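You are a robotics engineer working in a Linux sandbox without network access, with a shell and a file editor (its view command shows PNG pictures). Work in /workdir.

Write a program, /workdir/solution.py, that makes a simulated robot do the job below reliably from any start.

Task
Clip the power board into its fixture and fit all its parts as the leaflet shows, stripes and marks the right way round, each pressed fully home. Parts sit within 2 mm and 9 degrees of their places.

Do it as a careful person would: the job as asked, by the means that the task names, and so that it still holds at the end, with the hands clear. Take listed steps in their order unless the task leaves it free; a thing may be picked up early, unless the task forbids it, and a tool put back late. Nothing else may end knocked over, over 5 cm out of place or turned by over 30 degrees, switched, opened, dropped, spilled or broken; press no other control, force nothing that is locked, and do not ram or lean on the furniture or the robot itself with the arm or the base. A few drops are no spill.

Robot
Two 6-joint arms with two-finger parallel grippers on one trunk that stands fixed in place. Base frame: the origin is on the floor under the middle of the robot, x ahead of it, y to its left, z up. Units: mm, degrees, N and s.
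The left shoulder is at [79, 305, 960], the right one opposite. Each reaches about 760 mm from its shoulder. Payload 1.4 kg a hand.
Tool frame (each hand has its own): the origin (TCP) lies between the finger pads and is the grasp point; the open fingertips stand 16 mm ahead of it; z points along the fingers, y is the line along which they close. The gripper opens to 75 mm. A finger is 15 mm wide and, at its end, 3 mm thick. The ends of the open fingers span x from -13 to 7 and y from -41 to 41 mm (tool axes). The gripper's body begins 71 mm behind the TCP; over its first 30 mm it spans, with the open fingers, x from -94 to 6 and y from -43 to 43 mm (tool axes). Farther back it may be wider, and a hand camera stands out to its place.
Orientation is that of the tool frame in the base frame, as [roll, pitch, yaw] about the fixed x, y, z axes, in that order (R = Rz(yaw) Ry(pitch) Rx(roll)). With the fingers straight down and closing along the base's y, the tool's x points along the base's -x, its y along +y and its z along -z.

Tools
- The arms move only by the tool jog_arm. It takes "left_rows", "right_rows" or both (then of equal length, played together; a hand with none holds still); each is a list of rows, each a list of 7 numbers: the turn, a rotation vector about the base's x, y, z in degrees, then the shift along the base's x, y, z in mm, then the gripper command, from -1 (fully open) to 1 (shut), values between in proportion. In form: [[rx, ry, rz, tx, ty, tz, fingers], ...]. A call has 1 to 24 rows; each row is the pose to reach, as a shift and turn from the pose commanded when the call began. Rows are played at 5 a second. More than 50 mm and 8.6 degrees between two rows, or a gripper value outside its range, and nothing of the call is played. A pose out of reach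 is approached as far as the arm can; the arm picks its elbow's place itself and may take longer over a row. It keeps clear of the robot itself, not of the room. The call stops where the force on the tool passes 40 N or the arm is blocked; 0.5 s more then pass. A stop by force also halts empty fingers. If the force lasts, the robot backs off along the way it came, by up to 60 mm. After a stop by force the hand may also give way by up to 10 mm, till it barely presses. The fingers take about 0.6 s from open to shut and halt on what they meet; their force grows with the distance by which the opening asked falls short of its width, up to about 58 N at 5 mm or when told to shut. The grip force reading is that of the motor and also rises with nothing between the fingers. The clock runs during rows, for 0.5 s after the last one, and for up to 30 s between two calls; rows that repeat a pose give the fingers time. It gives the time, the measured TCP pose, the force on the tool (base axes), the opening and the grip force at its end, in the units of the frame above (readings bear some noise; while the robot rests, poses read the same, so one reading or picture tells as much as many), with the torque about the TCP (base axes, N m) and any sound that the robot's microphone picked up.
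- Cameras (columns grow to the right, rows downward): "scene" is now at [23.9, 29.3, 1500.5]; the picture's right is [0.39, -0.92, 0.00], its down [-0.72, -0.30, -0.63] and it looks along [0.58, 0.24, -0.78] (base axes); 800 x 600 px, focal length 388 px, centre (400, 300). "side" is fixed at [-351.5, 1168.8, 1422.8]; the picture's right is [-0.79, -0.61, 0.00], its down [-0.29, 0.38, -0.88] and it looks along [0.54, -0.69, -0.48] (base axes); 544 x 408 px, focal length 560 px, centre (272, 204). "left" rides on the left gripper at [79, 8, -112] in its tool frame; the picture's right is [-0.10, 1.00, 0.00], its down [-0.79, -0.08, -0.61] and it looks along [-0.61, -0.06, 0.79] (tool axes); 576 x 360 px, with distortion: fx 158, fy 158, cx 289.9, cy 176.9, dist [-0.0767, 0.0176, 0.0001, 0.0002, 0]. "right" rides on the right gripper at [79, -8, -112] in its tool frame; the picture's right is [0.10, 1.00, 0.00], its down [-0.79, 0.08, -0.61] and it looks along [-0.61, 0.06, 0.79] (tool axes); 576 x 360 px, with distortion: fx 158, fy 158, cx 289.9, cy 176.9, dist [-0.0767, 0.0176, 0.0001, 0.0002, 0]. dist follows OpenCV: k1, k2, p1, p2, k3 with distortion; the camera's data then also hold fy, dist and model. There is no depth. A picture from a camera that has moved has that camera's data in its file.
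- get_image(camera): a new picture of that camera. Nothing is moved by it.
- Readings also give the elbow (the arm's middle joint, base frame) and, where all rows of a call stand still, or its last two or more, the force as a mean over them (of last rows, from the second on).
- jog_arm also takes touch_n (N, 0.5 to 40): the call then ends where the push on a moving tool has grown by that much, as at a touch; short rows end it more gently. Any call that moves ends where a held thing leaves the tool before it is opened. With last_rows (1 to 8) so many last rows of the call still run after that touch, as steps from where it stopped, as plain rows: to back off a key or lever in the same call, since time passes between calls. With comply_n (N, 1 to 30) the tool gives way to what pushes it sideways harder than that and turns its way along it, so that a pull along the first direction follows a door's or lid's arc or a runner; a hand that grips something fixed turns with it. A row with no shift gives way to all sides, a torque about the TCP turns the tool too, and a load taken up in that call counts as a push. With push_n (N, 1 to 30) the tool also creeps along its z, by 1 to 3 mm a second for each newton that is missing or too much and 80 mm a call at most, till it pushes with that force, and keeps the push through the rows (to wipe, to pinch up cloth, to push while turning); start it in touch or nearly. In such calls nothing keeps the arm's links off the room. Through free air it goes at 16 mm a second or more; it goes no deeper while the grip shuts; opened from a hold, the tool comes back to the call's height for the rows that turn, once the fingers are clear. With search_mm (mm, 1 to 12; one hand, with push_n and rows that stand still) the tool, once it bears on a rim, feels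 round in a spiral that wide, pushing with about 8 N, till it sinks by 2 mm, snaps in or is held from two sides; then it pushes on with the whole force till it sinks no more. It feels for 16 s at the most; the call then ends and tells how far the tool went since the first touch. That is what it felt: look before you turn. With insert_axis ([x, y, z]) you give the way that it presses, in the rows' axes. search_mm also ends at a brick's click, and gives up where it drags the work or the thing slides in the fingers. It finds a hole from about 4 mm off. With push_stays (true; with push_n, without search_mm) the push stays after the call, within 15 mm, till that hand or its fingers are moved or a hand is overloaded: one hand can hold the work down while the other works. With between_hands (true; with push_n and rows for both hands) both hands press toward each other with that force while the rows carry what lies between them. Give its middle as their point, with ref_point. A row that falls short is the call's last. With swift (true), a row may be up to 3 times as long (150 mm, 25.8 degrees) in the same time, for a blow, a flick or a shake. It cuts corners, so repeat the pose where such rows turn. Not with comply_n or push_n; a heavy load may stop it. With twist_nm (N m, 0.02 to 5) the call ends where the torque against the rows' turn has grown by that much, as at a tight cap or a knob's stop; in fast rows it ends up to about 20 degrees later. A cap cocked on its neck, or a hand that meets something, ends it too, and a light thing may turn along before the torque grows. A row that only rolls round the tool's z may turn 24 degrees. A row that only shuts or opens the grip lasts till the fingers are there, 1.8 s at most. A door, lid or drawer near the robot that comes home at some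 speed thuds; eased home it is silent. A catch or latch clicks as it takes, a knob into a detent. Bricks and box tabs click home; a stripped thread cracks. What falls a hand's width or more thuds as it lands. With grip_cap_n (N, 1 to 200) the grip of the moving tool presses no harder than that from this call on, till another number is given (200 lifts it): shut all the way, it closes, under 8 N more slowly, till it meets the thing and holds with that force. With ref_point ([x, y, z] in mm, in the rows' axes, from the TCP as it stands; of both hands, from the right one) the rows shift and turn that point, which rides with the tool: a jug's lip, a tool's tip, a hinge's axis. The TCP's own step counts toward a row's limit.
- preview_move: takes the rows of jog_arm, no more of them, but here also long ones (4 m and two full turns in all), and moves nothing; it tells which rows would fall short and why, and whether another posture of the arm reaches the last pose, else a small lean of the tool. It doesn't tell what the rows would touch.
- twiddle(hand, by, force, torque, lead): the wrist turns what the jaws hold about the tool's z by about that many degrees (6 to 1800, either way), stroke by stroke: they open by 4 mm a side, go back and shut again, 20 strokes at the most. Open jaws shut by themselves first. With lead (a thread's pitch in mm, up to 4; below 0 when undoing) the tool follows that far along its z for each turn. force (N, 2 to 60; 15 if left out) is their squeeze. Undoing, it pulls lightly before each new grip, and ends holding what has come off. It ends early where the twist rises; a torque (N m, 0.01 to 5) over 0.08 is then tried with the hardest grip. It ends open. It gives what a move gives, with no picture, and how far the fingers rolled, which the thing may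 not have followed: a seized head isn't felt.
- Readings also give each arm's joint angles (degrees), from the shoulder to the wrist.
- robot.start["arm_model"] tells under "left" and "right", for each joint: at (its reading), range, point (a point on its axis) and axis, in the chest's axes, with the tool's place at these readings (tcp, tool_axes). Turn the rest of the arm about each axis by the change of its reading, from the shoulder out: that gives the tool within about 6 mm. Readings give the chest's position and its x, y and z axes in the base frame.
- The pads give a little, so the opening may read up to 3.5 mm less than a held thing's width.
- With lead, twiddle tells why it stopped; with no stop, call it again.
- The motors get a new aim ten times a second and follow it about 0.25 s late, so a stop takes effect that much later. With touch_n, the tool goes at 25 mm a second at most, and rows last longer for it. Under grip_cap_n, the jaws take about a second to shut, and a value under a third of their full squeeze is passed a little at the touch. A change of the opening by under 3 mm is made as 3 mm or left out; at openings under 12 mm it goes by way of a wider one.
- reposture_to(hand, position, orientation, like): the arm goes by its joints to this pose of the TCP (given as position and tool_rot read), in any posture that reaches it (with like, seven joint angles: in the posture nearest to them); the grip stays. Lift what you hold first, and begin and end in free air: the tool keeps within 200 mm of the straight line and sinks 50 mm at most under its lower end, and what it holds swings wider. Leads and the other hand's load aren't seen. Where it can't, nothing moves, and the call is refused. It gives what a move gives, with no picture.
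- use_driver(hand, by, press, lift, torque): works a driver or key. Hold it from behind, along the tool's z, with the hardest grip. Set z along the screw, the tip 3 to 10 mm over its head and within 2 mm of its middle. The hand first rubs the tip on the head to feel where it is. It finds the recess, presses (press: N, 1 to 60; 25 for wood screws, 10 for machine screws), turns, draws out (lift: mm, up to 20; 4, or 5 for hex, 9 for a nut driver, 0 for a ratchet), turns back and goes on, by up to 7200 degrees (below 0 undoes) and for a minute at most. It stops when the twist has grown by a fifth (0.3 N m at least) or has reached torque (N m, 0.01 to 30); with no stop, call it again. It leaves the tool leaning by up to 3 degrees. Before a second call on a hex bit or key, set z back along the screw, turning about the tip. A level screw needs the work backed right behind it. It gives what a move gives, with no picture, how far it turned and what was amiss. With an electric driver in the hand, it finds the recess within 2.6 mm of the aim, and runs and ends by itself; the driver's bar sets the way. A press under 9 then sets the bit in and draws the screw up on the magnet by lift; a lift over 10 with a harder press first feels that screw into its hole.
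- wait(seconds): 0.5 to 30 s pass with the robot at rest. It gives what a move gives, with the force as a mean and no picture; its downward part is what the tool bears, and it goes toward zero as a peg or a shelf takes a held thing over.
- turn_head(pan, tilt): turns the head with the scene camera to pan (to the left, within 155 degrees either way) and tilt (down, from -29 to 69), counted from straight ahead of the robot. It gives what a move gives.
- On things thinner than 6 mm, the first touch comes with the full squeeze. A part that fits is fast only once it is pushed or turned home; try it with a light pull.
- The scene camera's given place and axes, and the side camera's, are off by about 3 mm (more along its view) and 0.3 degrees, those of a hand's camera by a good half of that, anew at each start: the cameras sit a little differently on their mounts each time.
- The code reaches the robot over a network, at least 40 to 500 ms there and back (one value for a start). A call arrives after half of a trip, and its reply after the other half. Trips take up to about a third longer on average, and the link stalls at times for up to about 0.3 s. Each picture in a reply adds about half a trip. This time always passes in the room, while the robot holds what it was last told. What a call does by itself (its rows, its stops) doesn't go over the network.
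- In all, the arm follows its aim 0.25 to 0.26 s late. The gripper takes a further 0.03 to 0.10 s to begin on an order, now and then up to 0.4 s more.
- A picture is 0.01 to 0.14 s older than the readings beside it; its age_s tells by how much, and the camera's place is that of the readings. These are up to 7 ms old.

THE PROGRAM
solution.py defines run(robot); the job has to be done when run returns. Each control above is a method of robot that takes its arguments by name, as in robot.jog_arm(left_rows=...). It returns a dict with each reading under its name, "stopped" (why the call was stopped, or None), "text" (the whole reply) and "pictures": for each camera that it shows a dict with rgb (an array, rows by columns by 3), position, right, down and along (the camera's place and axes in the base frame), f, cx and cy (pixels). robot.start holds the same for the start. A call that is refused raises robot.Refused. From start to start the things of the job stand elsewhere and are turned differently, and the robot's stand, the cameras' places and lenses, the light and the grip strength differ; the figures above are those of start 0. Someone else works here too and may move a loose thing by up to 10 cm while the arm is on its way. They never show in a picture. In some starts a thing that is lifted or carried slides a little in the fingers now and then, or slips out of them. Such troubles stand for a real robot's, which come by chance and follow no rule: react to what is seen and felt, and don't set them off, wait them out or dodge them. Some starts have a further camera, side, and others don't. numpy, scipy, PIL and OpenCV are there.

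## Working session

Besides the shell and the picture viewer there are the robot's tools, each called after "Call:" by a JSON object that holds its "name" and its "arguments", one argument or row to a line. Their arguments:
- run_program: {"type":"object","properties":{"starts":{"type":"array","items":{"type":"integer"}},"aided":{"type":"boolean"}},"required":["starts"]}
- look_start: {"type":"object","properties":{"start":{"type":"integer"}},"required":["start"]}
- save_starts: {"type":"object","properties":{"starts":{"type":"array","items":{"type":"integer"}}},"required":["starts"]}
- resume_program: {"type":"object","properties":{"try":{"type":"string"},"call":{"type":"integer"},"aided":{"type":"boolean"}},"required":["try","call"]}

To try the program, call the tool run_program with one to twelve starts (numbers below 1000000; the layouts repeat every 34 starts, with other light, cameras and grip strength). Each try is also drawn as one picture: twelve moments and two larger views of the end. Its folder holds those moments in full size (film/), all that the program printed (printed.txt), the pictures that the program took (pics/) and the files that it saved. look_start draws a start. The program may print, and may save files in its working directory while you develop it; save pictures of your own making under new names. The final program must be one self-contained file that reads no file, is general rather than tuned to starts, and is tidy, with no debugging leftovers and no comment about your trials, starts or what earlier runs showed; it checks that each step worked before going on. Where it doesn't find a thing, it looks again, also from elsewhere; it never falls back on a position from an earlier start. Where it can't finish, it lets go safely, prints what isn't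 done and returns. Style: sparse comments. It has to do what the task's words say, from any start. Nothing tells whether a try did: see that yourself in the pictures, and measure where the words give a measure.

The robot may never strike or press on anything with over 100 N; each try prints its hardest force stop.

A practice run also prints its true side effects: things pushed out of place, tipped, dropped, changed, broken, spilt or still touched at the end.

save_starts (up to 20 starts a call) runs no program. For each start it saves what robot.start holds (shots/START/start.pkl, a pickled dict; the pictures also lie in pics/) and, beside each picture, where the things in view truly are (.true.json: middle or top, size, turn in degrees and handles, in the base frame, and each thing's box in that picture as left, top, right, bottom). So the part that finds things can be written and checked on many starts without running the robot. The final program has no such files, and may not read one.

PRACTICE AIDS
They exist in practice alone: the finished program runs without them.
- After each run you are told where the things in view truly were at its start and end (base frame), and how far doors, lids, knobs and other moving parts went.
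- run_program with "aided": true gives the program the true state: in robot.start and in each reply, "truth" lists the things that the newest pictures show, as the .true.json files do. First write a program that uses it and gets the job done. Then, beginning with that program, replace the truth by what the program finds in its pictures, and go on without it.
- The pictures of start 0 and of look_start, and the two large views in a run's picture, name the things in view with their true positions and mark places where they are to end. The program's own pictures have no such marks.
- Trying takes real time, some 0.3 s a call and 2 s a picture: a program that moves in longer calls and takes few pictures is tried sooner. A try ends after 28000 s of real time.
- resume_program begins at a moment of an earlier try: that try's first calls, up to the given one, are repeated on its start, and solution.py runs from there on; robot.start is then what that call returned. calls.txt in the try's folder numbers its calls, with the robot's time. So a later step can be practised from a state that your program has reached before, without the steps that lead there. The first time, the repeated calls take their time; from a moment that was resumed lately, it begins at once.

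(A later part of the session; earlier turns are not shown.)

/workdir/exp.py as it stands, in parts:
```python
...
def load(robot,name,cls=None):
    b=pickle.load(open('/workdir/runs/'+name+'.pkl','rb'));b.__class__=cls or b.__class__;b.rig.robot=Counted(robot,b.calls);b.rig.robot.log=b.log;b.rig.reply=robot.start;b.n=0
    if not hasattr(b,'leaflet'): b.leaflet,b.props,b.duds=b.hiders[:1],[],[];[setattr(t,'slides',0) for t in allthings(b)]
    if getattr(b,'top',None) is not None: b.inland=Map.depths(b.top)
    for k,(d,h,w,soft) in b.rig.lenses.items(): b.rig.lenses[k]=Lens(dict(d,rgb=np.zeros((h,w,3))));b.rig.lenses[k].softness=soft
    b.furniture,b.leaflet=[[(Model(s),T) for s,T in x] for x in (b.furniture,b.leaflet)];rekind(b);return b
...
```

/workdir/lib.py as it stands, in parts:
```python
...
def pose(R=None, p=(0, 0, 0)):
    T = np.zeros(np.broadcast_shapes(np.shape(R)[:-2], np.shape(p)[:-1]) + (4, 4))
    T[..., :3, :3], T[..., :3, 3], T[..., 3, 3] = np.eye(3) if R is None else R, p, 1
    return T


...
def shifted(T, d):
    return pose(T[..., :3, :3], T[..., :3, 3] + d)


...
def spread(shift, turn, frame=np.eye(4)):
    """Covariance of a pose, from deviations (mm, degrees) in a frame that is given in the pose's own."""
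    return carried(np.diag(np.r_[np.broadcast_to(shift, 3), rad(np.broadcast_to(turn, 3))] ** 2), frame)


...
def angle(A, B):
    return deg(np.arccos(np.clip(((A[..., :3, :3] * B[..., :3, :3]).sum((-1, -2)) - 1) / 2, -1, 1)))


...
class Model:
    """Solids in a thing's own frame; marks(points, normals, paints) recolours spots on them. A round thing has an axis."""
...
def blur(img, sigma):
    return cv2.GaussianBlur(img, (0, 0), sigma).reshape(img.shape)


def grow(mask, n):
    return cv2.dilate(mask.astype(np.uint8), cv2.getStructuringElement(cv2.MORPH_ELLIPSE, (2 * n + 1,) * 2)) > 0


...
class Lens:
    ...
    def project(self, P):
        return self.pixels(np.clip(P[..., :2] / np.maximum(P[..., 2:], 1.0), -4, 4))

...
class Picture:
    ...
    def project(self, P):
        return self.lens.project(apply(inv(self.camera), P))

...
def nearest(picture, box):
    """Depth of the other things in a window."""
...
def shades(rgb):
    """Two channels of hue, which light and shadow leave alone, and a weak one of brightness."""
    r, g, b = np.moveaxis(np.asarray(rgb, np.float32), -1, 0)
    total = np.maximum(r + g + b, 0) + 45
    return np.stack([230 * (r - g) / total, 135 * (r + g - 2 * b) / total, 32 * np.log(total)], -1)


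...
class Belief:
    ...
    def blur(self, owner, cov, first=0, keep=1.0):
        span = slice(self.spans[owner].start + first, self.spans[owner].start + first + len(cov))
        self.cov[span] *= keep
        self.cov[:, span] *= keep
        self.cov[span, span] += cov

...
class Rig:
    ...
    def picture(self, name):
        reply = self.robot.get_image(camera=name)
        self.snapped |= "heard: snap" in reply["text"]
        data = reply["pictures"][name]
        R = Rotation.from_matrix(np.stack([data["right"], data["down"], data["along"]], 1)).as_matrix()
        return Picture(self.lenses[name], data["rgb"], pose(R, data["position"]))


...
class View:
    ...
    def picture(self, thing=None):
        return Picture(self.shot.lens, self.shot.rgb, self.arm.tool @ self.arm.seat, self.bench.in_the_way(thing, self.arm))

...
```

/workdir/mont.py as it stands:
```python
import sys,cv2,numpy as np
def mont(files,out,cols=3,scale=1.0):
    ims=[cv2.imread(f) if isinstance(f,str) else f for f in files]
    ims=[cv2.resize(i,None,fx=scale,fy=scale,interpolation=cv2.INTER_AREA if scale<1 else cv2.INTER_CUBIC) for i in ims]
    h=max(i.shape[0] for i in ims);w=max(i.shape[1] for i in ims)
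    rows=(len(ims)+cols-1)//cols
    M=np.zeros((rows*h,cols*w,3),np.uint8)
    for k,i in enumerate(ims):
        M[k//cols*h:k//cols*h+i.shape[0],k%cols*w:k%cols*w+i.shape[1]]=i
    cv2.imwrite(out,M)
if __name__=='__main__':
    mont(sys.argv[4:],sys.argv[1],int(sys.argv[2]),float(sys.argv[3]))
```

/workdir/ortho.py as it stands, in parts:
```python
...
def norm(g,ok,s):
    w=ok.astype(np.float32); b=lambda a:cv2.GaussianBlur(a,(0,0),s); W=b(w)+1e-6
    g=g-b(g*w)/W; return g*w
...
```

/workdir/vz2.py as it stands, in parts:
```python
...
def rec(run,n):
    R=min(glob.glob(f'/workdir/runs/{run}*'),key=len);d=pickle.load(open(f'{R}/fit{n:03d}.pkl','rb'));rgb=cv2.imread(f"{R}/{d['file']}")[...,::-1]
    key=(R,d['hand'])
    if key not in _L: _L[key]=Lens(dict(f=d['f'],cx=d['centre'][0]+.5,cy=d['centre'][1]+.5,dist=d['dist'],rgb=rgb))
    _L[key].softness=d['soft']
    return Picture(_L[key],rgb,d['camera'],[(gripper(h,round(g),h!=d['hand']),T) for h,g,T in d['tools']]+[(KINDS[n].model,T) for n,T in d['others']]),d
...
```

Call:
{"name": "run_program", "arguments": {
  "starts": [24,58,92,126,160,194,228,262,296,330],
  "aided": true
}}

```text
start 24: the program ran to its end; ended at 201 s after 92 calls; force stops 0; side effects: none; picture: runs/052_start24/film.png
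truly, at the start (base frame, mm): power board middle [548.0, 269.0, 766.0], turned -100.0 degrees; signal header middle [471.0, -248.0, 754.0], turned -145.0 degrees; small capacitor middle [684.0, -143.0, 748.0], turned -175.0 degrees; small capacitor middle [639.0, -121.0, 748.0], turned 177.0 degrees; board relay middle [365.0, -41.0, 753.0], turned 137.0 degrees; board relay middle [523.0, -32.0, 754.0], turned -55.0 degrees; ring choke middle [343.0, 410.0, 756.0], turned -163.0 degrees; transformer middle [607.0, -380.0, 762.0], turned 135.0 degrees; three-way terminal middle [354.0, 193.0, 756.0], turned 105.0 degrees; four-way terminal middle [377.0, -130.0, 747.0], turned 148.0 degrees; large capacitor middle [417.0, 559.0, 752.0], turned -113.0 degrees; large capacitor middle [509.0, 34.0, 754.0], turned -176.0 degrees; finned regulator middle [385.0, -334.0, 751.0], turned 52.0 degrees; cartridge fuse middle [356.0, 58.0, 745.0], turned 33.0 degrees; narrow kitting plate middle [354.0, 232.0, 744.0], turned -93.0 degrees; front left swing clip middle [469.0, 145.0, 759.0], turned to 0.0 degrees (shut 0.0, open 90.0)
truly, at the end (base frame, mm): power board middle [548.0, 269.0, 766.0], turned -100.0 degrees; signal header middle [471.0, -248.0, 754.0], turned -145.0 degrees; small capacitor middle [684.0, -143.0, 748.0], turned -175.0 degrees; small capacitor middle [639.0, -121.0, 748.0], turned 177.0 degrees; board relay middle [365.0, -41.0, 753.0], turned 137.0 degrees; board relay middle [523.0, -32.0, 754.0], turned -55.0 degrees; ring choke middle [343.0, 410.0, 756.0], turned -163.0 degrees; transformer middle [607.0, -380.0, 762.0], turned 135.0 degrees; three-way terminal middle [358.0, 207.0, 756.0], turned 54.0 degrees; four-way terminal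 middle [377.0, -130.0, 747.0], turned 148.0 degrees; large capacitor middle [417.0, 559.0, 752.0], turned -113.0 degrees; large capacitor middle [509.0, 34.0, 754.0], turned -176.0 degrees; finned regulator middle [385.0, -334.0, 751.0], turned 52.0 degrees; cartridge fuse middle [356.0, 58.0, 745.0], turned 33.0 degrees; narrow kitting plate middle [355.0, 227.0, 744.0], turned -92.0 degrees; front left swing clip middle [469.0, 145.0, 759.0], turned to 0.0 degrees (shut 0.0, open 90.0)
truly, parts that move: front left swing clip turns from 0 (shut) to 90 (open) degrees: 0 at the start, 0 to 0 on the way, 0 at the end; front right swing clip turns from 0 (shut) to 90 (open) degrees: 0 at the start, 0 to 0 on the way, 0 at the end; back right swing clip turns from 0 (shut) to 90 (open) degrees: 0 at the start, 0 to 0 on the way, 0 at the end; back left swing clip turns from 0 (shut) to 90 (open) degrees: 0 at the start, 0 to 0 on the way, 0 at the end
three [30] True
 stays False [('thr', 355, 198, 788, 15, 105), ('nar', 356, 234, 770, 8, -93)]
 trouble the three-way terminal is stuck
three [30] True
 stays False [('thr', 354, 197, 790, 21, 105), ('nar', 356, 231, 771, 8, -96)]
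 trouble the three-way terminal is stuck
three [30] True
 stays True [('thr', 353, 202, 797, 31, 105), ('nar', 355, 227, 746, 1, -92)]
 free [('thr', 353, 202, 797, 31, 105), ('nar', 355, 227, 744, 0, -92)]

start 58: the program ran to its end; ended at 197 s after 105 calls; force stops 0; side effects: none; picture: runs/052_start58/film.png
truly, at the start (base frame, mm): power board middle [548.0, 269.0, 766.0], turned -100.0 degrees; signal header middle [471.0, -248.0, 754.0], turned -145.0 degrees; small capacitor middle [684.0, -143.0, 748.0], turned -175.0 degrees; small capacitor middle [639.0, -121.0, 748.0], turned 177.0 degrees; board relay middle [365.0, -41.0, 753.0], turned 137.0 degrees; board relay middle [523.0, -32.0, 754.0], turned -55.0 degrees; ring choke middle [343.0, 410.0, 756.0], turned -163.0 degrees; transformer middle [607.0, -380.0, 762.0], turned 135.0 degrees; three-way terminal middle [354.0, 193.0, 756.0], turned 105.0 degrees; four-way terminal middle [377.0, -130.0, 747.0], turned 148.0 degrees; large capacitor middle [417.0, 559.0, 752.0], turned -113.0 degrees; large capacitor middle [509.0, 34.0, 754.0], turned -176.0 degrees; finned regulator middle [385.0, -334.0, 751.0], turned 52.0 degrees; cartridge fuse middle [356.0, 58.0, 745.0], turned 33.0 degrees; narrow kitting plate middle [354.0, 232.0, 744.0], turned -93.0 degrees; front left swing clip middle [469.0, 145.0, 759.0], turned to 0.0 degrees (shut 0.0, open 90.0)
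truly, at the end (base frame, mm): power board middle [548.0, 269.0, 766.0], turned -100.0 degrees; signal header middle [471.0, -248.0, 754.0], turned -145.0 degrees; small capacitor middle [684.0, -143.0, 748.0], turned -175.0 degrees; small capacitor middle [639.0, -121.0, 748.0], turned 177.0 degrees; board relay middle [365.0, -41.0, 753.0], turned 137.0 degrees; board relay middle [523.0, -32.0, 754.0], turned -55.0 degrees; ring choke middle [343.0, 410.0, 756.0], turned -163.0 degrees; transformer middle [607.0, -380.0, 762.0], turned 135.0 degrees; three-way terminal middle [382.0, 163.0, 756.0], turned 116.0 degrees; four-way terminal middle [377.0, -130.0, 747.0], turned 148.0 degrees; large capacitor middle [417.0, 559.0, 752.0], turned -113.0 degrees; large capacitor middle [509.0, 34.0, 754.0], turned -176.0 degrees; finned regulator middle [385.0, -334.0, 751.0], turned 52.0 degrees; cartridge fuse middle [356.0, 58.0, 745.0], turned 33.0 degrees; narrow kitting plate middle [365.0, 198.0, 744.0], turned -94.0 degrees; front left swing clip middle [469.0, 145.0, 759.0], turned to 0.0 degrees (shut 0.0, open 90.0)
truly, parts that move: front left swing clip turns from 0 (shut) to 90 (open) degrees: 0 at the start, 0 to 0 on the way, 0 at the end; back left swing clip turns from 0 (shut) to 90 (open) degrees: 0 at the start, 0 to 0 on the way, 0 at the end; front right swing clip turns from 0 (shut) to 90 (open) degrees: 0 at the start, 0 to 0 on the way, 0 at the end
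three [30] True
 stays False [('thr', 353, 196, 785, 16, 105), ('nar', 354, 231, 766, 10, -93)]
 trouble the left hand lost its hold
three [30] True
 trouble the left hand lost its hold
three [30] True
 stays False [('thr', 361, 168, 800, 40, 102), ('nar', 365, 198, 744, 0, -94)]
 trouble the three-way terminal is stuck
three [30] False
 free [('thr', 385, 163, 792, 124, 107), ('nar', 365, 198, 744, 0, -94)]

start 92: the program ran to its end; ended at 213 s after 107 calls; force stops 1, the hardest at 52 N; side effects: none; picture: runs/052_start92/film.png
truly, at the start (base frame, mm): power board middle [548.0, 269.0, 766.0], turned -100.0 degrees; signal header middle [471.0, -248.0, 754.0], turned -145.0 degrees; small capacitor middle [684.0, -143.0, 748.0], turned -175.0 degrees; small capacitor middle [639.0, -121.0, 748.0], turned 177.0 degrees; board relay middle [365.0, -41.0, 753.0], turned 137.0 degrees; board relay middle [523.0, -32.0, 754.0], turned -55.0 degrees; ring choke middle [343.0, 410.0, 756.0], turned -163.0 degrees; transformer middle [607.0, -380.0, 762.0], turned 135.0 degrees; three-way terminal middle [354.0, 193.0, 756.0], turned 105.0 degrees; four-way terminal middle [377.0, -130.0, 747.0], turned 148.0 degrees; large capacitor middle [417.0, 559.0, 752.0], turned -113.0 degrees; large capacitor middle [509.0, 34.0, 754.0], turned -176.0 degrees; finned regulator middle [385.0, -334.0, 751.0], turned 52.0 degrees; cartridge fuse middle [356.0, 58.0, 745.0], turned 33.0 degrees; front right swing clip middle [500.0, -71.0, 759.0], turned to 0.0 degrees (shut 0.0, open 90.0); narrow kitting plate middle [354.0, 232.0, 744.0], turned -93.0 degrees
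truly, at the end (base frame, mm): power board middle [548.0, 269.0, 766.0], turned -100.0 degrees; signal header middle [471.0, -248.0, 754.0], turned -145.0 degrees; small capacitor middle [684.0, -143.0, 748.0], turned -175.0 degrees; small capacitor middle [639.0, -121.0, 748.0], turned 177.0 degrees; board relay middle [365.0, -41.0, 753.0], turned 137.0 degrees; board relay middle [523.0, -32.0, 754.0], turned -55.0 degrees; ring choke middle [343.0, 410.0, 756.0], turned -163.0 degrees; transformer middle [607.0, -380.0, 762.0], turned 135.0 degrees; three-way terminal middle [377.0, 161.0, 756.0], turned 107.0 degrees; four-way terminal middle [377.0, -130.0, 747.0], turned 148.0 degrees; large capacitor middle [417.0, 559.0, 752.0], turned -113.0 degrees; large capacitor middle [509.0, 34.0, 754.0], turned -176.0 degrees; finned regulator middle [385.0, -334.0, 751.0], turned 52.0 degrees; cartridge fuse middle [356.0, 58.0, 745.0], turned 33.0 degrees; narrow kitting plate middle [361.0, 196.0, 744.0], turned -89.0 degrees; front left swing clip middle [469.0, 145.0, 759.0], turned to 0.0 degrees (shut 0.0, open 90.0)
truly, parts that move: front right swing clip turns from 0 (shut) to 90 (open) degrees: 0 at the start, 0 to 0 on the way, 0 at the end; back right swing clip turns from 0 (shut) to 90 (open) degrees: 0 at the start, 0 to 0 on the way, 0 at the end; front left swing clip turns from 0 (shut) to 90 (open) degrees: 0 at the start, 0 to 0 on the way, 0 at the end; back left swing clip turns from 0 (shut) to 90 (open) degrees: 0 at the start, 0 to 0 on the way, 0 at the end
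three [30] True
 trouble the left hand lost its hold
three [30] True
 stays False [('thr', 357, 185, 788, 20, 107), ('nar', 358, 220, 769, 13, -90)]
 trouble the left hand lost its hold
three [30] True
 stays False [('thr', 360, 171, 796, 37, 106), ('nar', 360, 197, 755, 5, -89)]
 trouble the three-way terminal is stuck
three [30] False
 free [('thr', 385, 164, 793, 124, 107), ('nar', 361, 196, 744, 0, -89)]

start 126: the program ran to its end; ended at 209 s after 104 calls; force stops 0; side effects: none; picture: runs/052_start126/film.png
truly, at the start (base frame, mm): power board middle [548.0, 269.0, 766.0], turned -100.0 degrees; signal header middle [471.0, -248.0, 754.0], turned -145.0 degrees; small capacitor middle [684.0, -143.0, 748.0], turned -175.0 degrees; small capacitor middle [639.0, -121.0, 748.0], turned 177.0 degrees; board relay middle [365.0, -41.0, 753.0], turned 137.0 degrees; board relay middle [523.0, -32.0, 754.0], turned -55.0 degrees; ring choke middle [343.0, 410.0, 756.0], turned -163.0 degrees; transformer middle [607.0, -380.0, 762.0], turned 135.0 degrees; three-way terminal middle [354.0, 193.0, 756.0], turned 105.0 degrees; four-way terminal middle [377.0, -130.0, 747.0], turned 148.0 degrees; large capacitor middle [417.0, 559.0, 752.0], turned -113.0 degrees; large capacitor middle [509.0, 34.0, 754.0], turned -176.0 degrees; finned regulator middle [385.0, -334.0, 751.0], turned 52.0 degrees; cartridge fuse middle [356.0, 58.0, 745.0], turned 33.0 degrees; narrow kitting plate middle [354.0, 232.0, 744.0], turned -93.0 degrees; front left swing clip middle [469.0, 145.0, 759.0], turned to 0.0 degrees (shut 0.0, open 90.0)
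truly, at the end (base frame, mm): power board middle [548.0, 269.0, 766.0], turned -100.0 degrees; signal header middle [471.0, -248.0, 754.0], turned -145.0 degrees; small capacitor middle [684.0, -143.0, 748.0], turned -175.0 degrees; small capacitor middle [639.0, -121.0, 748.0], turned 177.0 degrees; board relay middle [365.0, -41.0, 753.0], turned 137.0 degrees; board relay middle [523.0, -32.0, 754.0], turned -55.0 degrees; ring choke middle [343.0, 410.0, 756.0], turned -163.0 degrees; transformer middle [607.0, -380.0, 762.0], turned 135.0 degrees; three-way terminal middle [377.0, 164.0, 756.0], turned 102.0 degrees; four-way terminal middle [377.0, -130.0, 747.0], turned 148.0 degrees; large capacitor middle [417.0, 559.0, 752.0], turned -113.0 degrees; large capacitor middle [509.0, 34.0, 754.0], turned -176.0 degrees; finned regulator middle [385.0, -334.0, 751.0], turned 52.0 degrees; cartridge fuse middle [356.0, 58.0, 745.0], turned 33.0 degrees; narrow kitting plate middle [358.0, 204.0, 744.0], turned -91.0 degrees; front left swing clip middle [469.0, 145.0, 759.0], turned to 0.0 degrees (shut 0.0, open 90.0)
truly, parts that move: front left swing clip turns from 0 (shut) to 90 (open) degrees: 0 at the start, 0 to 0 on the way, 0 at the end; back left swing clip turns from 0 (shut) to 90 (open) degrees: 0 at the start, 0 to 0 on the way, 0 at the end; front right swing clip turns from 0 (shut) to 90 (open) degrees: 0 at the start, 0 to 0 on the way, 0 at the end
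three [30] True
 stays False [('thr', 353, 195, 786, 17, 106), ('nar', 354, 230, 766, 10, -92)]
 trouble the left hand lost its hold
three [30] True
 trouble the left hand lost its hold
three [30] True
 stays False [('thr', 358, 171, 799, 38, 106), ('nar', 358, 204, 744, 0, -91)]
 trouble the three-way terminal is stuck
three [30] False
 free [('thr', 373, 168, 791, 90, 107), ('nar', 358, 204, 744, 0, -91)]

start 160: the program ran to its end; ended at 177 s after 93 calls; force stops 0; side effects: none; picture: runs/052_start160/film.png
truly, at the start (base frame, mm): power board middle [548.0, 269.0, 766.0], turned -100.0 degrees; signal header middle [471.0, -248.0, 754.0], turned -145.0 degrees; small capacitor middle [684.0, -143.0, 748.0], turned -175.0 degrees; small capacitor middle [639.0, -121.0, 748.0], turned 177.0 degrees; board relay middle [365.0, -41.0, 753.0], turned 137.0 degrees; board relay middle [523.0, -32.0, 754.0], turned -55.0 degrees; ring choke middle [343.0, 410.0, 756.0], turned -163.0 degrees; transformer middle [607.0, -380.0, 762.0], turned 135.0 degrees; three-way terminal middle [354.0, 193.0, 756.0], turned 105.0 degrees; four-way terminal middle [377.0, -130.0, 747.0], turned 148.0 degrees; large capacitor middle [417.0, 559.0, 752.0], turned -113.0 degrees; large capacitor middle [509.0, 34.0, 754.0], turned -176.0 degrees; finned regulator middle [385.0, -334.0, 751.0], turned 52.0 degrees; cartridge fuse middle [356.0, 58.0, 745.0], turned 33.0 degrees; narrow kitting plate middle [354.0, 232.0, 744.0], turned -93.0 degrees; front left swing clip middle [469.0, 145.0, 759.0], turned to 0.0 degrees (shut 0.0, open 90.0)
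truly, at the end (base frame, mm): power board middle [548.0, 269.0, 766.0], turned -100.0 degrees; signal header middle [471.0, -248.0, 754.0], turned -145.0 degrees; small capacitor middle [684.0, -143.0, 748.0], turned -175.0 degrees; small capacitor middle [639.0, -121.0, 748.0], turned 177.0 degrees; board relay middle [365.0, -41.0, 753.0], turned 137.0 degrees; board relay middle [523.0, -32.0, 754.0], turned -55.0 degrees; ring choke middle [343.0, 410.0, 756.0], turned -163.0 degrees; transformer middle [607.0, -380.0, 762.0], turned 135.0 degrees; three-way terminal middle [357.0, 219.0, 764.0], turned 54.0 degrees; four-way terminal middle [377.0, -130.0, 747.0], turned 148.0 degrees; large capacitor middle [417.0, 559.0, 752.0], turned -113.0 degrees; large capacitor middle [509.0, 34.0, 754.0], turned -176.0 degrees; finned regulator middle [385.0, -334.0, 751.0], turned 52.0 degrees; cartridge fuse middle [356.0, 58.0, 745.0], turned 33.0 degrees; narrow kitting plate middle [363.0, 229.0, 744.0], turned -92.0 degrees; front left swing clip middle [469.0, 145.0, 759.0], turned to 0.0 degrees (shut 0.0, open 90.0)
truly, parts that move: front left swing clip turns from 0 (shut) to 90 (open) degrees: 0 at the start, 0 to 0 on the way, 0 at the end; back left swing clip turns from 0 (shut) to 90 (open) degrees: 0 at the start, 0 to 0 on the way, 0 at the end; front right swing clip turns from 0 (shut) to 90 (open) degrees: 0 at the start, 0 to 0 on the way, 0 at the end
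three [30] True
 stays False [('thr', 352, 201, 791, 18, 105), ('nar', 354, 236, 772, 13, -92)]
 trouble the three-way terminal is stuck
three [30] True
 stays False [('thr', 358, 199, 792, 23, 106), ('nar', 360, 232, 772, 9, -94)]
 trouble the three-way terminal is stuck
three [30] True
 stays True [('thr', 359, 200, 798, 36, 105), ('nar', 363, 229, 744, 0, -92)]
 free [('thr', 359, 200, 798, 36, 105), ('nar', 363, 229, 744, 0, -92)]

start 194: the program ran to its end; ended at 198 s after 102 calls; force stops 0; side effects: none; picture: runs/052_start194/film.png
truly, at the start (base frame, mm): power board middle [548.0, 269.0, 766.0], turned -100.0 degrees; signal header middle [471.0, -248.0, 754.0], turned -145.0 degrees; small capacitor middle [684.0, -143.0, 748.0], turned -175.0 degrees; small capacitor middle [639.0, -121.0, 748.0], turned 177.0 degrees; board relay middle [365.0, -41.0, 753.0], turned 137.0 degrees; board relay middle [523.0, -32.0, 754.0], turned -55.0 degrees; ring choke middle [343.0, 410.0, 756.0], turned -163.0 degrees; transformer middle [607.0, -380.0, 762.0], turned 135.0 degrees; three-way terminal middle [354.0, 193.0, 756.0], turned 105.0 degrees; four-way terminal middle [377.0, -130.0, 747.0], turned 148.0 degrees; large capacitor middle [417.0, 559.0, 752.0], turned -113.0 degrees; large capacitor middle [509.0, 34.0, 754.0], turned -176.0 degrees; finned regulator middle [385.0, -334.0, 751.0], turned 52.0 degrees; cartridge fuse middle [356.0, 58.0, 745.0], turned 33.0 degrees; front right swing clip middle [500.0, -71.0, 759.0], turned to 0.0 degrees (shut 0.0, open 90.0); narrow kitting plate middle [354.0, 232.0, 744.0], turned -93.0 degrees
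truly, at the end (base frame, mm): power board middle [548.0, 269.0, 766.0], turned -100.0 degrees; signal header middle [471.0, -248.0, 754.0], turned -145.0 degrees; small capacitor middle [684.0, -143.0, 748.0], turned -175.0 degrees; small capacitor middle [639.0, -121.0, 748.0], turned 177.0 degrees; board relay middle [365.0, -41.0, 753.0], turned 137.0 degrees; board relay middle [523.0, -32.0, 754.0], turned -55.0 degrees; ring choke middle [343.0, 410.0, 756.0], turned -163.0 degrees; transformer middle [607.0, -380.0, 762.0], turned 135.0 degrees; three-way terminal middle [374.0, 139.0, 756.0], turned 106.0 degrees; four-way terminal middle [377.0, -130.0, 747.0], turned 148.0 degrees; large capacitor middle [417.0, 559.0, 752.0], turned -113.0 degrees; large capacitor middle [509.0, 34.0, 754.0], turned -176.0 degrees; finned regulator middle [385.0, -334.0, 751.0], turned 52.0 degrees; cartridge fuse middle [364.0, -17.0, 745.0], turned 8.0 degrees
truly, parts that move: front right swing clip turns from 0 (shut) to 90 (open) degrees: 0 at the start, 0 to 0 on the way, 0 at the end; back right swing clip turns from 0 (shut) to 90 (open) degrees: 0 at the start, 0 to 0 on the way, 0 at the end; front left swing clip turns from 0 (shut) to 90 (open) degrees: 0 at the start, 0 to 0 on the way, 0 at the end; back left swing clip turns from 0 (shut) to 90 (open) degrees: 0 at the start, 0 to 0 on the way, 0 at the end
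three [30] True
 trouble the left hand lost its hold
three [30] True
 trouble the left hand lost its hold
three [30] True
 trouble the left hand lost its hold
three [30] True
 stays False [('thr', 359, 148, 800, 48, 104), ('nar', 362, 177, 744, 0, -91)]
 trouble the three-way terminal is stuck

start 228: the program ran to its end; ended at 213 s after 113 calls; force stops 0; side effects: none; picture: runs/052_start228/film.png
truly, at the start (base frame, mm): power board middle [548.0, 269.0, 766.0], turned -100.0 degrees; signal header middle [471.0, -248.0, 754.0], turned -145.0 degrees; small capacitor middle [684.0, -143.0, 748.0], turned -175.0 degrees; small capacitor middle [639.0, -121.0, 748.0], turned 177.0 degrees; board relay middle [365.0, -41.0, 753.0], turned 137.0 degrees; board relay middle [523.0, -32.0, 754.0], turned -55.0 degrees; ring choke middle [343.0, 410.0, 756.0], turned -163.0 degrees; transformer middle [607.0, -380.0, 762.0], turned 135.0 degrees; three-way terminal middle [354.0, 193.0, 756.0], turned 105.0 degrees; four-way terminal middle [377.0, -129.0, 747.0], turned 148.0 degrees; large capacitor middle [417.0, 559.0, 752.0], turned -113.0 degrees; large capacitor middle [508.0, 34.0, 754.0], turned -176.0 degrees; finned regulator middle [385.0, -334.0, 751.0], turned 52.0 degrees; cartridge fuse middle [356.0, 58.0, 745.0], turned 33.0 degrees; front right swing clip middle [500.0, -71.0, 759.0], turned to 0.0 degrees (shut 0.0, open 90.0); narrow kitting plate middle [354.0, 232.0, 744.0], turned -93.0 degrees
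truly, at the end (base frame, mm): power board middle [548.0, 269.0, 766.0], turned -100.0 degrees; signal header middle [471.0, -248.0, 754.0], turned -145.0 degrees; small capacitor middle [684.0, -143.0, 748.0], turned -175.0 degrees; small capacitor middle [639.0, -121.0, 748.0], turned 177.0 degrees; board relay middle [365.0, -41.0, 753.0], turned 137.0 degrees; board relay middle [523.0, -32.0, 754.0], turned -55.0 degrees; ring choke middle [343.0, 410.0, 756.0], turned -163.0 degrees; transformer middle [607.0, -380.0, 762.0], turned 135.0 degrees; three-way terminal middle [380.0, 187.0, 756.0], turned 103.0 degrees; four-way terminal middle [377.0, -129.0, 747.0], turned 148.0 degrees; large capacitor middle [417.0, 559.0, 752.0], turned -113.0 degrees; large capacitor middle [508.0, 34.0, 754.0], turned -176.0 degrees; finned regulator middle [385.0, -334.0, 751.0], turned 52.0 degrees; cartridge fuse middle [356.0, 58.0, 745.0], turned 33.0 degrees; narrow kitting plate middle [371.0, 221.0, 744.0], turned -95.0 degrees; front left swing clip middle [469.0, 145.0, 759.0], turned to 0.0 degrees (shut 0.0, open 90.0)
truly, parts that move: front right swing clip turns from 0 (shut) to 90 (open) degrees: 0 at the start, 0 to 0 on the way, 0 at the end; back right swing clip turns from 0 (shut) to 90 (open) degrees: 0 at the start, 0 to 0 on the way, 0 at the end; front left swing clip turns from 0 (shut) to 90 (open) degrees: 0 at the start, 0 to 0 on the way, 0 at the end; back left swing clip turns from 0 (shut) to 90 (open) degrees: 0 at the start, 0 to 0 on the way, 0 at the end
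three [30] True
 stays False [('thr', 353, 195, 788, 17, 106), ('nar', 354, 230, 768, 11, -92)]
 trouble the three-way terminal is stuck
three [30] True
 stays False [('thr', 358, 190, 790, 22, 106), ('nar', 360, 223, 770, 10, -94)]
 trouble the three-way terminal is stuck
three [30] True
 stays False [('thr', 367, 186, 798, 34, 105), ('nar', 371, 221, 744, 0, -95)]
 trouble the three-way terminal is stuck
three [30] False
 free [('thr', 383, 182, 790, 90, 104), ('nar', 371, 221, 744, 0, -95)]

start 262: the program ran to its end; ended at 290 s after 134 calls; force stops 0; side effects: none; picture: runs/052_start262/film.png
truly, at the start (base frame, mm): power board middle [548.0, 269.0, 766.0], turned -100.0 degrees; signal header middle [471.0, -248.0, 754.0], turned -145.0 degrees; small capacitor middle [684.0, -143.0, 748.0], turned -175.0 degrees; small capacitor middle [639.0, -121.0, 748.0], turned 177.0 degrees; board relay middle [365.0, -41.0, 753.0], turned 137.0 degrees; board relay middle [523.0, -32.0, 754.0], turned -55.0 degrees; ring choke middle [343.0, 410.0, 756.0], turned -163.0 degrees; transformer middle [607.0, -380.0, 762.0], turned 135.0 degrees; three-way terminal middle [354.0, 193.0, 756.0], turned 105.0 degrees; four-way terminal middle [377.0, -130.0, 747.0], turned 148.0 degrees; large capacitor middle [417.0, 559.0, 752.0], turned -113.0 degrees; large capacitor middle [509.0, 34.0, 754.0], turned -176.0 degrees; finned regulator middle [385.0, -334.0, 751.0], turned 52.0 degrees; cartridge fuse middle [356.0, 58.0, 745.0], turned 33.0 degrees; narrow kitting plate middle [354.0, 232.0, 744.0], turned -93.0 degrees; front left swing clip middle [469.0, 145.0, 759.0], turned to 0.0 degrees (shut 0.0, open 90.0)
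truly, at the end (base frame, mm): power board middle [548.0, 269.0, 766.0], turned -100.0 degrees; signal header middle [498.0, -210.0, 756.0], turned -49.0 degrees; small capacitor middle [684.0, -143.0, 748.0], turned -175.0 degrees; small capacitor middle [639.0, -121.0, 748.0], turned 177.0 degrees; board relay middle [365.0, -41.0, 753.0], turned 137.0 degrees; board relay middle [523.0, -32.0, 754.0], turned -55.0 degrees; ring choke middle [343.0, 410.0, 756.0], turned -163.0 degrees; transformer middle [571.0, -349.0, 762.0], turned 103.0 degrees; three-way terminal middle [354.0, 193.0, 756.0], turned 105.0 degrees; four-way terminal middle [377.0, -130.0, 747.0], turned 148.0 degrees; large capacitor middle [417.0, 559.0, 752.0], turned -113.0 degrees; large capacitor middle [509.0, 34.0, 754.0], turned -176.0 degrees; finned regulator middle [385.0, -334.0, 751.0], turned 52.0 degrees; cartridge fuse middle [356.0, 58.0, 745.0], turned 33.0 degrees
truly, parts that move: front left swing clip turns from 0 (shut) to 90 (open) degrees: 0 at the start, 0 to 0 on the way, 0 at the end; front right swing clip turns from 0 (shut) to 90 (open) degrees: 0 at the start, 0 to 0 on the way, 0 at the end; back right swing clip turns from 0 (shut) to 90 (open) degrees: 0 at the start, 0 to 0 on the way, 0 at the end; back left swing clip turns from 0 (shut) to 90 (open) degrees: 0 at the start, 0 to 0 on the way, 0 at the end
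signal [24] True
 stays True [('tra', 604, -382, 762, 10, 133), ('wid', 531, -270, 750, 1, -87)]
 free [('tra', 601, -383, 762, 13, 133), ('wid', 530, -270, 751, 1, -88)]
transf [42] True
 trouble the right hand doesn't get to where it should
transf [42] True
 stays False [('tra', 572, -351, 806, 17, 131), ('wid', 518, -238, 749, 0, -94)]
 trouble the transformer is stuck
transf [42] True
 trouble the right hand doesn't get to where it should
transf [42] True
 stays False [('tra', 582, -351, 817, 15, 129), ('wid', 519, -238, 749, 0, -94)]
 trouble the transformer is stuck

start 296: the program ran to its end; ended at 192 s after 89 calls; force stops 0; side effects: none; picture: runs/052_start296/film.png
truly, at the start (base frame, mm): power board middle [548.0, 269.0, 766.0], turned -100.0 degrees; signal header middle [471.0, -248.0, 754.0], turned -145.0 degrees; small capacitor middle [684.0, -143.0, 748.0], turned -175.0 degrees; small capacitor middle [639.0, -121.0, 748.0], turned 177.0 degrees; board relay middle [365.0, -41.0, 753.0], turned 137.0 degrees; board relay middle [523.0, -32.0, 754.0], turned -55.0 degrees; ring choke middle [343.0, 410.0, 756.0], turned -163.0 degrees; transformer middle [607.0, -380.0, 762.0], turned 135.0 degrees; three-way terminal middle [354.0, 193.0, 756.0], turned 105.0 degrees; four-way terminal middle [377.0, -130.0, 747.0], turned 148.0 degrees; large capacitor middle [417.0, 559.0, 752.0], turned -113.0 degrees; large capacitor middle [509.0, 34.0, 754.0], turned -176.0 degrees; finned regulator middle [385.0, -334.0, 751.0], turned 52.0 degrees; cartridge fuse middle [356.0, 58.0, 745.0], turned 33.0 degrees; narrow kitting plate middle [354.0, 232.0, 744.0], turned -93.0 degrees; front left swing clip middle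 [469.0, 145.0, 759.0], turned to 0.0 degrees (shut 0.0, open 90.0)
truly, at the end (base frame, mm): power board middle [548.0, 269.0, 766.0], turned -100.0 degrees; signal header middle [496.0, -203.0, 756.0], turned -62.0 degrees; small capacitor middle [684.0, -143.0, 748.0], turned -175.0 degrees; small capacitor middle [639.0, -121.0, 748.0], turned 177.0 degrees; board relay middle [365.0, -41.0, 753.0], turned 137.0 degrees; board relay middle [523.0, -32.0, 754.0], turned -55.0 degrees; ring choke middle [343.0, 410.0, 756.0], turned -163.0 degrees; transformer middle [565.0, -399.0, 757.0], turned 85.0 degrees; three-way terminal middle [354.0, 193.0, 756.0], turned 105.0 degrees; four-way terminal middle [377.0, -130.0, 747.0], turned 148.0 degrees; large capacitor middle [417.0, 559.0, 752.0], turned -113.0 degrees; large capacitor middle [509.0, 34.0, 754.0], turned -176.0 degrees; finned regulator middle [385.0, -334.0, 751.0], turned 52.0 degrees; cartridge fuse middle [356.0, 58.0, 745.0], turned 33.0 degrees; wide kitting plate middle [527.0, -240.0, 749.0], turned -90.0 degrees; back right swing clip middle [563.0, -62.0, 759.0], turned to 0.0 degrees (shut 0.0, open 90.0)
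truly, parts that move: front left swing clip turns from 0 (shut) to 90 (open) degrees: 0 at the start, 0 to 0 on the way, 0 at the end; front right swing clip turns from 0 (shut) to 90 (open) degrees: 0 at the start, 0 to 0 on the way, 0 at the end; back right swing clip turns from 0 (shut) to 90 (open) degrees: 0 at the start, 0 to 0 on the way, 0 at the end; back left swing clip turns from 0 (shut) to 90 (open) degrees: 0 at the start, 0 to 0 on the way, 0 at the end
signal [24] True
 stays True [('tra', 607, -381, 762, 13, 134), ('wid', 532, -269, 751, 1, -86)]
 free [('tra', 604, -382, 763, 15, 134), ('wid', 531, -269, 751, 1, -87)]
transf [42] True
transf [42] True
transf [33] False
 free [('tra', 622, -384, 795, 90, 174), ('wid', 527, -241, 749, 0, -90)]

start 330: the program ran to its end; ended at 301 s after 135 calls; force stops 0; side effects: none; picture: runs/052_start330/film.png
truly, at the start (base frame, mm): power board middle [548.0, 269.0, 766.0], turned -100.0 degrees; signal header middle [471.0, -248.0, 754.0], turned -145.0 degrees; small capacitor middle [684.0, -143.0, 748.0], turned -175.0 degrees; small capacitor middle [639.0, -121.0, 748.0], turned 177.0 degrees; board relay middle [365.0, -41.0, 753.0], turned 137.0 degrees; board relay middle [523.0, -32.0, 754.0], turned -55.0 degrees; ring choke middle [343.0, 410.0, 756.0], turned -163.0 degrees; transformer middle [607.0, -380.0, 762.0], turned 135.0 degrees; three-way terminal middle [354.0, 193.0, 756.0], turned 105.0 degrees; four-way terminal middle [377.0, -130.0, 747.0], turned 148.0 degrees; large capacitor middle [417.0, 559.0, 752.0], turned -113.0 degrees; large capacitor middle [509.0, 34.0, 754.0], turned -176.0 degrees; finned regulator middle [385.0, -334.0,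 751.0], turned 52.0 degrees; cartridge fuse middle [356.0, 58.0, 745.0], turned 33.0 degrees; narrow kitting plate middle [354.0, 232.0, 744.0], turned -93.0 degrees; front left swing clip middle [469.0, 145.0, 759.0], turned to 0.0 degrees (shut 0.0, open 90.0)
truly, at the end (base frame, mm): power board middle [548.0, 269.0, 766.0], turned -100.0 degrees; signal header middle [504.0, -209.0, 756.0], turned -53.0 degrees; small capacitor middle [684.0, -143.0, 748.0], turned -175.0 degrees; small capacitor middle [639.0, -121.0, 748.0], turned 177.0 degrees; board relay middle [365.0, -41.0, 753.0], turned 137.0 degrees; board relay middle [523.0, -32.0, 754.0], turned -55.0 degrees; ring choke middle [343.0, 410.0, 756.0], turned -163.0 degrees; transformer middle [582.0, -344.0, 763.0], turned 132.0 degrees; three-way terminal middle [354.0, 193.0, 756.0], turned 105.0 degrees; four-way terminal middle [377.0, -130.0, 747.0], turned 148.0 degrees; large capacitor middle [417.0, 559.0, 752.0], turned -113.0 degrees; large capacitor middle [509.0, 34.0, 754.0], turned -176.0 degrees; finned regulator middle [385.0, -334.0, 751.0], turned 52.0 degrees; cartridge fuse middle [356.0, 58.0, 745.0], turned 33.0 degrees; wide kitting plate middle [532.0, -240.0, 749.0], turned -88.0 degrees; back right swing clip middle [563.0, -62.0, 759.0], turned to 0.0 degrees (shut 0.0, open 90.0)
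truly, parts that move: front left swing clip turns from 0 (shut) to 90 (open) degrees: 0 at the start, 0 to 0 on the way, 0 at the end; front right swing clip turns from 0 (shut) to 90 (open) degrees: 0 at the start, 0 to 0 on the way, 0 at the end; back right swing clip turns from 0 (shut) to 90 (open) degrees: 0 at the start, 0 to 0 on the way, 0 at the end; back left swing clip turns from 0 (shut) to 90 (open) degrees: 0 at the start, 0 to 0 on the way, 0 at the end
signal [24] True
 stays True [('tra', 610, -380, 762, 12, 135), ('wid', 535, -270, 750, 1, -86)]
 free [('tra', 609, -381, 762, 14, 134), ('wid', 534, -270, 751, 1, -86)]
transf [42] True
 trouble the right hand doesn't get to where it should
transf [42] True
 stays False [('tra', 599, -348, 804, 18, 135), ('wid', 533, -241, 749, 0, -88)]
 trouble the transformer is stuck
transf [42] True
 stays False [('tra', 611, -339, 805, 7, 130), ('wid', 533, -241, 749, 0, -88)]
 trouble the transformer is stuck
transf [42] True
```

```bash
cd /workdir && cat > t128.py <<'E'
from vz2 import *
import glob
rng=np.random.default_rng(int(sys.argv[1]))
for f in sorted(glob.glob('/workdir/runs/051_start*/fit*.pkl')):
    d=pickle.load(open(f,'rb'))
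    if 'plate' not in d: continue
    run,n=f.split('/')[-2],int(f[-7:-4]);P=rec(run,n)[0]
    m,T=Model(d['plate'][0]),d['plate'][1];t=min((t for t in d['true'] if 'plate' in t['name']),key=lambda t:norm((t['centre']-T[:3,3])[:2]))
    T=shifted(T@pose(rz(rad(rng.normal()*4))),rz(rng.uniform(0,7))[:,0]*28);t0=time.time();out=[]
    for z,cov in ((0,spread((12,12,1),(.5,.5,6))),(25,spread(12,(12,12,6)))):
        e=max((fit(P,m,shifted(T,(x,y,z)),cov,(4,4,2.5)) for x in (-25,0,25) for y in (-25,0,25)),key=lambda e:e.gain)
        out.append(f"z{e.T[2,3]-TABLE:4.0f} t{deg(math.acos(e.T[2,2])):3.0f} d{norm((e.T[:3,3]-t['centre'])[:2]):3.0f} m{e.match:5.2f} g{e.gain:6.0f}")
    print(run[9:],t['name'][:4],t['centre'][2],round(t['tilt']),*out,round(time.time()-t0,1),sep=' | ')
E
python t128.py 1 > o1.txt & python t128.py 2 > o2.txt; wait; paste -d'\n' /workdir/o1.txt /workdir/o2.txt
```

```text
123 | wide | 749.0 | 0 | z   4 t  2 d  9 m 0.37 g  1145 | z  18 t 17 d  8 m 0.14 g -2000 | 12.1
123 | wide | 749.0 | 0 | z  -3 t  1 d 21 m 0.35 g   643 | z  27 t  2 d 52 m 0.30 g   -92 | 13.5
126 | narr | 794.0 | 42 | z  -1 t  1 d 49 m 0.73 g   750 | z  46 t 32 d 31 m 0.70 g   792 | 1.8
126 | narr | 794.0 | 42 | z   1 t  2 d 58 m 0.73 g   769 | z  34 t 16 d 26 m 0.74 g   770 | 1.8
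157 | wide | 749.0 | 0 | z   1 t  1 d  9 m 0.53 g  1928 | z  29 t  2 d 80 m 0.42 g   135 | 14.6
157 | wide | 749.0 | 0 | z   3 t  1 d 12 m 0.52 g  1404 | z  24 t 20 d 69 m 0.06 g -4033 | 10.8
160 | wide | 750.0 | 1 | z  -1 t  1 d 23 m 0.85 g  3876 | z  14 t  8 d 19 m 0.59 g  1386 | 6.3
160 | wide | 750.0 | 1 | z  -1 t  1 d 23 m 0.85 g  3912 | z  14 t  8 d 18 m 0.58 g  1333 | 4.4
194 | narr | 780.0 | 33 | z   3 t  3 d 32 m 0.65 g   742 | z  40 t 32 d 11 m 0.75 g  2942 | 2.6
194 | narr | 780.0 | 33 | z   1 t  1 d  6 m 0.71 g   715 | z  40 t 34 d 10 m 0.86 g  3817 | 2.8
194 | wide | 750.0 | 1 | z   3 t  0 d  8 m 0.84 g  4356 | z  19 t  7 d 35 m 0.62 g  1867 | 5.2
194 | wide | 750.0 | 1 | z   3 t  0 d  8 m 0.84 g  4432 | z  21 t  8 d 39 m 0.60 g  1607 | 3.8
21 | wide | 761.0 | 6 | z   7 t  5 d  8 m 0.38 g  -545 | z  30 t  5 d 51 m 0.05 g -4149 | 9.4
21 | wide | 761.0 | 6 | z   1 t  4 d 21 m 0.40 g   473 | z  41 t  8 d 42 m 0.10 g -3150 | 10.1
228 | narr | 795.0 | 46 | z  13 t 10 d 44 m 0.27 g -2970 | z  42 t 35 d 25 m 0.12 g -1153 | 2.7
228 | narr | 795.0 | 46 | z -14 t  1 d 18 m 0.06 g -2666 | z   1 t 20 d 55 m 0.52 g   -36 | 2.4
24 | narr | 781.0 | 13 | z  26 t  6 d 13 m 0.58 g   418 | z  40 t 13 d  8 m 0.81 g  3390 | 3.0
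24 | narr | 781.0 | 13 | z  27 t  7 d 32 m 0.60 g   509 | z  40 t 14 d  8 m 0.85 g  3590 | 2.7
24 | wide | 751.0 | 1 | z   4 t  1 d  4 m 0.81 g  4691 | z  21 t  9 d 28 m 0.58 g  1592 | 5.5
24 | wide | 751.0 | 1 | z   4 t  1 d  4 m 0.82 g  4772 | z  29 t 12 d 38 m 0.46 g   803 | 4.3
55 | wide | 749.0 | 0 | z  -5 t  1 d 12 m 0.35 g   434 | z  28 t  4 d 53 m 0.32 g   290 | 12.7
55 | wide | 749.0 | 0 | z  14 t  1 d 47 m 0.33 g  1162 | z  32 t  3 d 69 m 0.38 g   789 | 14.8
58 | narr | 785.0 | 25 | z  19 t  4 d 42 m 0.74 g  1236 | z  -1 t 40 d 36 m 0.65 g   988 | 2.7
58 | narr | 785.0 | 25 | z   5 t  1 d 16 m 0.76 g  1278 | z  52 t  6 d 30 m 0.52 g   968 | 2.6
58 | wide | 750.0 | 1 | z   2 t  0 d  3 m 0.78 g  3707 | z  23 t 11 d 38 m 0.51 g  1248 | 4.5
58 | wide | 750.0 | 1 | z   1 t  0 d  3 m 0.78 g  3750 | z  22 t 10 d 34 m 0.53 g  1210 | 4.0
89 | wide | 749.0 | 0 | z   0 t  4 d 35 m 0.24 g  -649 | z  43 t 11 d 64 m 0.09 g -3582 | 13.8
89 | wide | 749.0 | 0 | z   2 t  2 d 12 m 0.33 g   326 | z  42 t 10 d 57 m 0.15 g -2453 | 15.0
92 | wide | 750.0 | 1 | z   3 t  1 d  3 m 0.84 g  4856 | z  35 t 10 d 39 m 0.39 g  -168 | 2.7
92 | wide | 750.0 | 1 | z   3 t  1 d  3 m 0.84 g  4871 | z  24 t  8 d 40 m 0.54 g  1379 | 4.0
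```

```bash
cd /workdir && sed -n 22,83p src/c_vision.py && sed -n 163,176p src/c_vision.py && grep -n "pink\|\"table\"" src/b_models.py | head -3
```

```text
class Lens:
    def __init__(self, data):
        self.f, self.centre = data["f"], np.array([data["cx"], data["cy"]]) - 0.5
        self.dist = list(data.get("dist", [0.0] * 5))
        self.height, self.width = data["rgb"].shape[:2]
        self.softness = 1.0
        grid = np.stack(np.meshgrid(np.arange(-1, self.width + 1), np.arange(-1, self.height + 1)), -1).astype(float)
        xy = (grid - self.centre) / self.f
        for _ in range(25 if any(self.dist) else 0):
            xy += 0.7 * (grid - self.pixels(xy)) / self.f
        self.slopes = xy.astype(np.float32)

    def pixels(self, xy):
        k1, k2, p1, p2 = self.dist[:4]
        x, y = xy[..., 0], xy[..., 1]
        r2 = x * x + y * y
        scale = 1 + r2 * (k1 + k2 * r2) + 2 * (p1 * y + p2 * x)
        return np.stack([x * scale + p2 * r2, y * scale + p1 * r2], -1) * self.f + self.centre

    def project(self, P):
        return self.pixels(np.clip(P[..., :2] / np.maximum(P[..., 2:], 1.0), -4, 4))

    def rays(self, box, fine=1):
        u0, v0, u1, v1 = box
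        xy = self.slopes[v0:v1 + 2, u0:u1 + 2]
        if fine > 1:
            xy = cv2.resize(xy, None, fx=fine, fy=fine, interpolation=cv2.INTER_LINEAR)
        xy = xy[fine:-fine, fine:-fine]
        return np.dstack([xy, np.ones(xy.shape[:2], np.float32)])

    def window(self, T, solid, pad):
        """The pixels that a solid may cover, with its frame T given in the camera's."""
        P = apply(T, solid.corners)
        if P[:, 2].max() < 5:
            return 0, 0, 0, 0
        if solid.half.max() > 15:
            P = (P[:, None, None] + (P[None, :, None] - P[:, None, None]) * np.linspace(0, 0.5, 5)[:, None]).reshape(-1, 3)
        uv = self.project(P)
        size = (self.width, self.height)
        lo, hi = np.clip(np.floor(uv.min(0)) - pad, 0, size), np.clip(np.ceil(uv.max(0)) + pad + 1, 0, size)
        return int(lo[0]), int(lo[1]), int(hi[0]), int(hi[1])


@dataclass
class Picture:
    lens: Lens
    rgb: np.ndarray
    camera: np.ndarray
    others: list = field(default_factory=list)

    def project(self, P):
        return self.lens.project(apply(inv(self.camera), P))

    def ray(self, u, v):
        at = np.full((1, 1, 2), (u + 1, v + 1), np.float32)
        return self.camera[:3, :3] @ [*cv2.remap(self.lens.slopes, at, None, cv2.INTER_LINEAR, borderMode=cv2.BORDER_REPLICATE)[0, 0], 1]

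    def on_plane(self, uv, point, normal):
        d, eye = self.ray(*uv), self.camera[:3, 3]
        return eye + d * ((point - eye) @ normal) / (d @ normal)


def nearest(picture, box):
    """Depth of the other things in a window."""
    u0, v0, u1, v1 = box
    depth = np.full((v1 - v0, u1 - u0), np.inf, np.float32)
    for model, T in picture.others:
        T = inv(picture.camera) @ T
        a0, b0, a1, b1 = picture.lens.window(T, model.box, 1)
        a0, b0, a1, b1 = max(a0, u0), max(b0, v0), min(a1, u1), min(b1, v1)
        if a0 < a1 and b0 < b1:
            cut = np.s_[b0 - v0:b1 - v0, a0 - u0:a1 - u0]
            depth[cut] = np.minimum(depth[cut], cast(picture.lens, model, T, (a0, b0, a1, b1))[0])
    return depth


13:    "rail": ((135, 135, 133), 50), "pink": ((175, 115, 130), 20), "lid": ((125, 128, 135), 40),
15:    "steel": ((135, 135, 136), 20), "hollow": ((66, 64, 60), 20), "table": ((80, 108, 135), 20),
462:PLATES = (Model([Solid("pink", 100, 90, (0, 9)), Solid("pink", (-98, -60), (-61, -43), (9, 18))]), Model([Solid("pink", 120, 32, (0, 9))]))
```

```bash
cd /workdir && cat > t129.py <<'E'
from vz2 import *
import glob
def rides_along(first, second, place):
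    spots = place + [(x, y, 0) for x in range(-80, 81, 2) for y in range(-80, 81, 2)]

    def pinkness(picture, uv):
        hue = (shades(blur(picture.rgb.astype(np.float32), 1))[..., 0] / 15).clip(-0.3, 1)
        hue[grow(np.isfinite(nearest(picture, (0, 0, picture.lens.width, picture.lens.height))), 5)] = np.nan
        return cv2.remap(hue, uv[None].astype(np.float32), None, cv2.INTER_NEAREST, borderValue=np.nan)

    here, there = first.project(spots), second.project(spots)
    before = pinkness(first, here)
    a,b=(pinkness(second, here) - before) ** 2 , (pinkness(second, there) - before) ** 2
    ok=np.isfinite(a+b)
    return a[ok].sum(),b[ok].sum(),ok.sum()
for R in sorted(glob.glob('/workdir/runs/05[12]_start*')):
    run=R.split('/')[-1];ds=[(int(f[-7:-4]),pickle.load(open(f,'rb'))) for f in sorted(glob.glob(R+'/fit*.pkl'))];out=[]
    for (n,a),(m,b) in zip(ds,ds[1:]):
        if a['name']==b['name'] and a['name'] not in (None,'fixture','board') and 8<norm((a['camera']-b['camera'])[:3,3])<25 and angle(a['camera'],b['camera'])<6:
            P,Q=rec(run,n)[0],rec(run,m)[0]
            for X in P,Q: X.others.append((KINDS[b['name']].model,b['T']))
            pl=np.r_[b['T'][:2,3],749]
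            out.append((a['name'][:3],*np.round(rides_along(P,Q,pl)).astype(int).tolist()[:2],int(rides_along(P,replace(P,camera=shifted(P.camera,(10,10,5))),pl)[1])))
    print(run,out[:4])
E
python t129.py
```

```text
051_start123 [('sma', 1971, 180, 1071)]
051_start126 [('thr', 197, 7, 579), ('hea', 363, 11, 810)]
051_start157 [('sma', 1941, 123, 1489)]
051_start160 [('thr', 224, 8, 632), ('hea', 192, 21, 740)]
051_start194 [('thr', 236, 6, 661), ('hea', 427, 12, 787)]
051_start21 [('sma', 2179, 106, 1502)]
051_start228 [('thr', 196, 9, 594), ('hea', 422, 13, 822)]
051_start24 [('thr', 146, 5, 492), ('hea', 426, 11, 804)]
051_start55 [('sma', 1975, 182, 1075)]
051_start58 [('thr', 228, 8, 674), ('hea', 427, 8, 819)]
051_start89 [('sma', 1965, 146, 1016)]
051_start92 [('thr', 831, 21, 1219), ('hea', 425, 13, 800)]
052_start126 [('thr', 825, 10, 1154), ('thr', 960, 11, 1197), ('thr', 1062, 13, 1222), ('thr', 454, 17, 891)]
052_start160 [('thr', 495, 14, 1180), ('thr', 954, 12, 1211), ('thr', 694, 12, 1136)]
052_start194 [('thr', 751, 13, 1180), ('thr', 783, 13, 1183), ('thr', 718, 19, 1200), ('thr', 745, 16, 1274)]
052_start228 [('thr', 738, 19, 1136), ('thr', 933, 12, 1104), ('thr', 827, 12, 1113), ('thr', 406, 13, 874)]
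052_start24 [('thr', 682, 11, 1175), ('thr', 963, 9, 1150), ('thr', 713, 20, 1125)]
052_start262 [('hea', 355, 11, 816), ('tra', 136, 612, 687), ('tra', 644, 62, 425)]
052_start296 [('hea', 389, 10, 786), ('tra', 2679, 10, 432)]
052_start330 [('hea', 439, 11, 808), ('tra', 847, 103, 594), ('tra', 676, 47, 546), ('tra', 436, 77, 294)]
052_start58 [('thr', 602, 13, 1122), ('thr', 641, 14, 1159), ('thr', 854, 11, 1135), ('thr', 333, 13, 863)]
052_start92 [('thr', 619, 13, 1199), ('thr', 758, 13, 1244), ('thr', 837, 18, 1208), ('thr', 629, 26, 914)]
```

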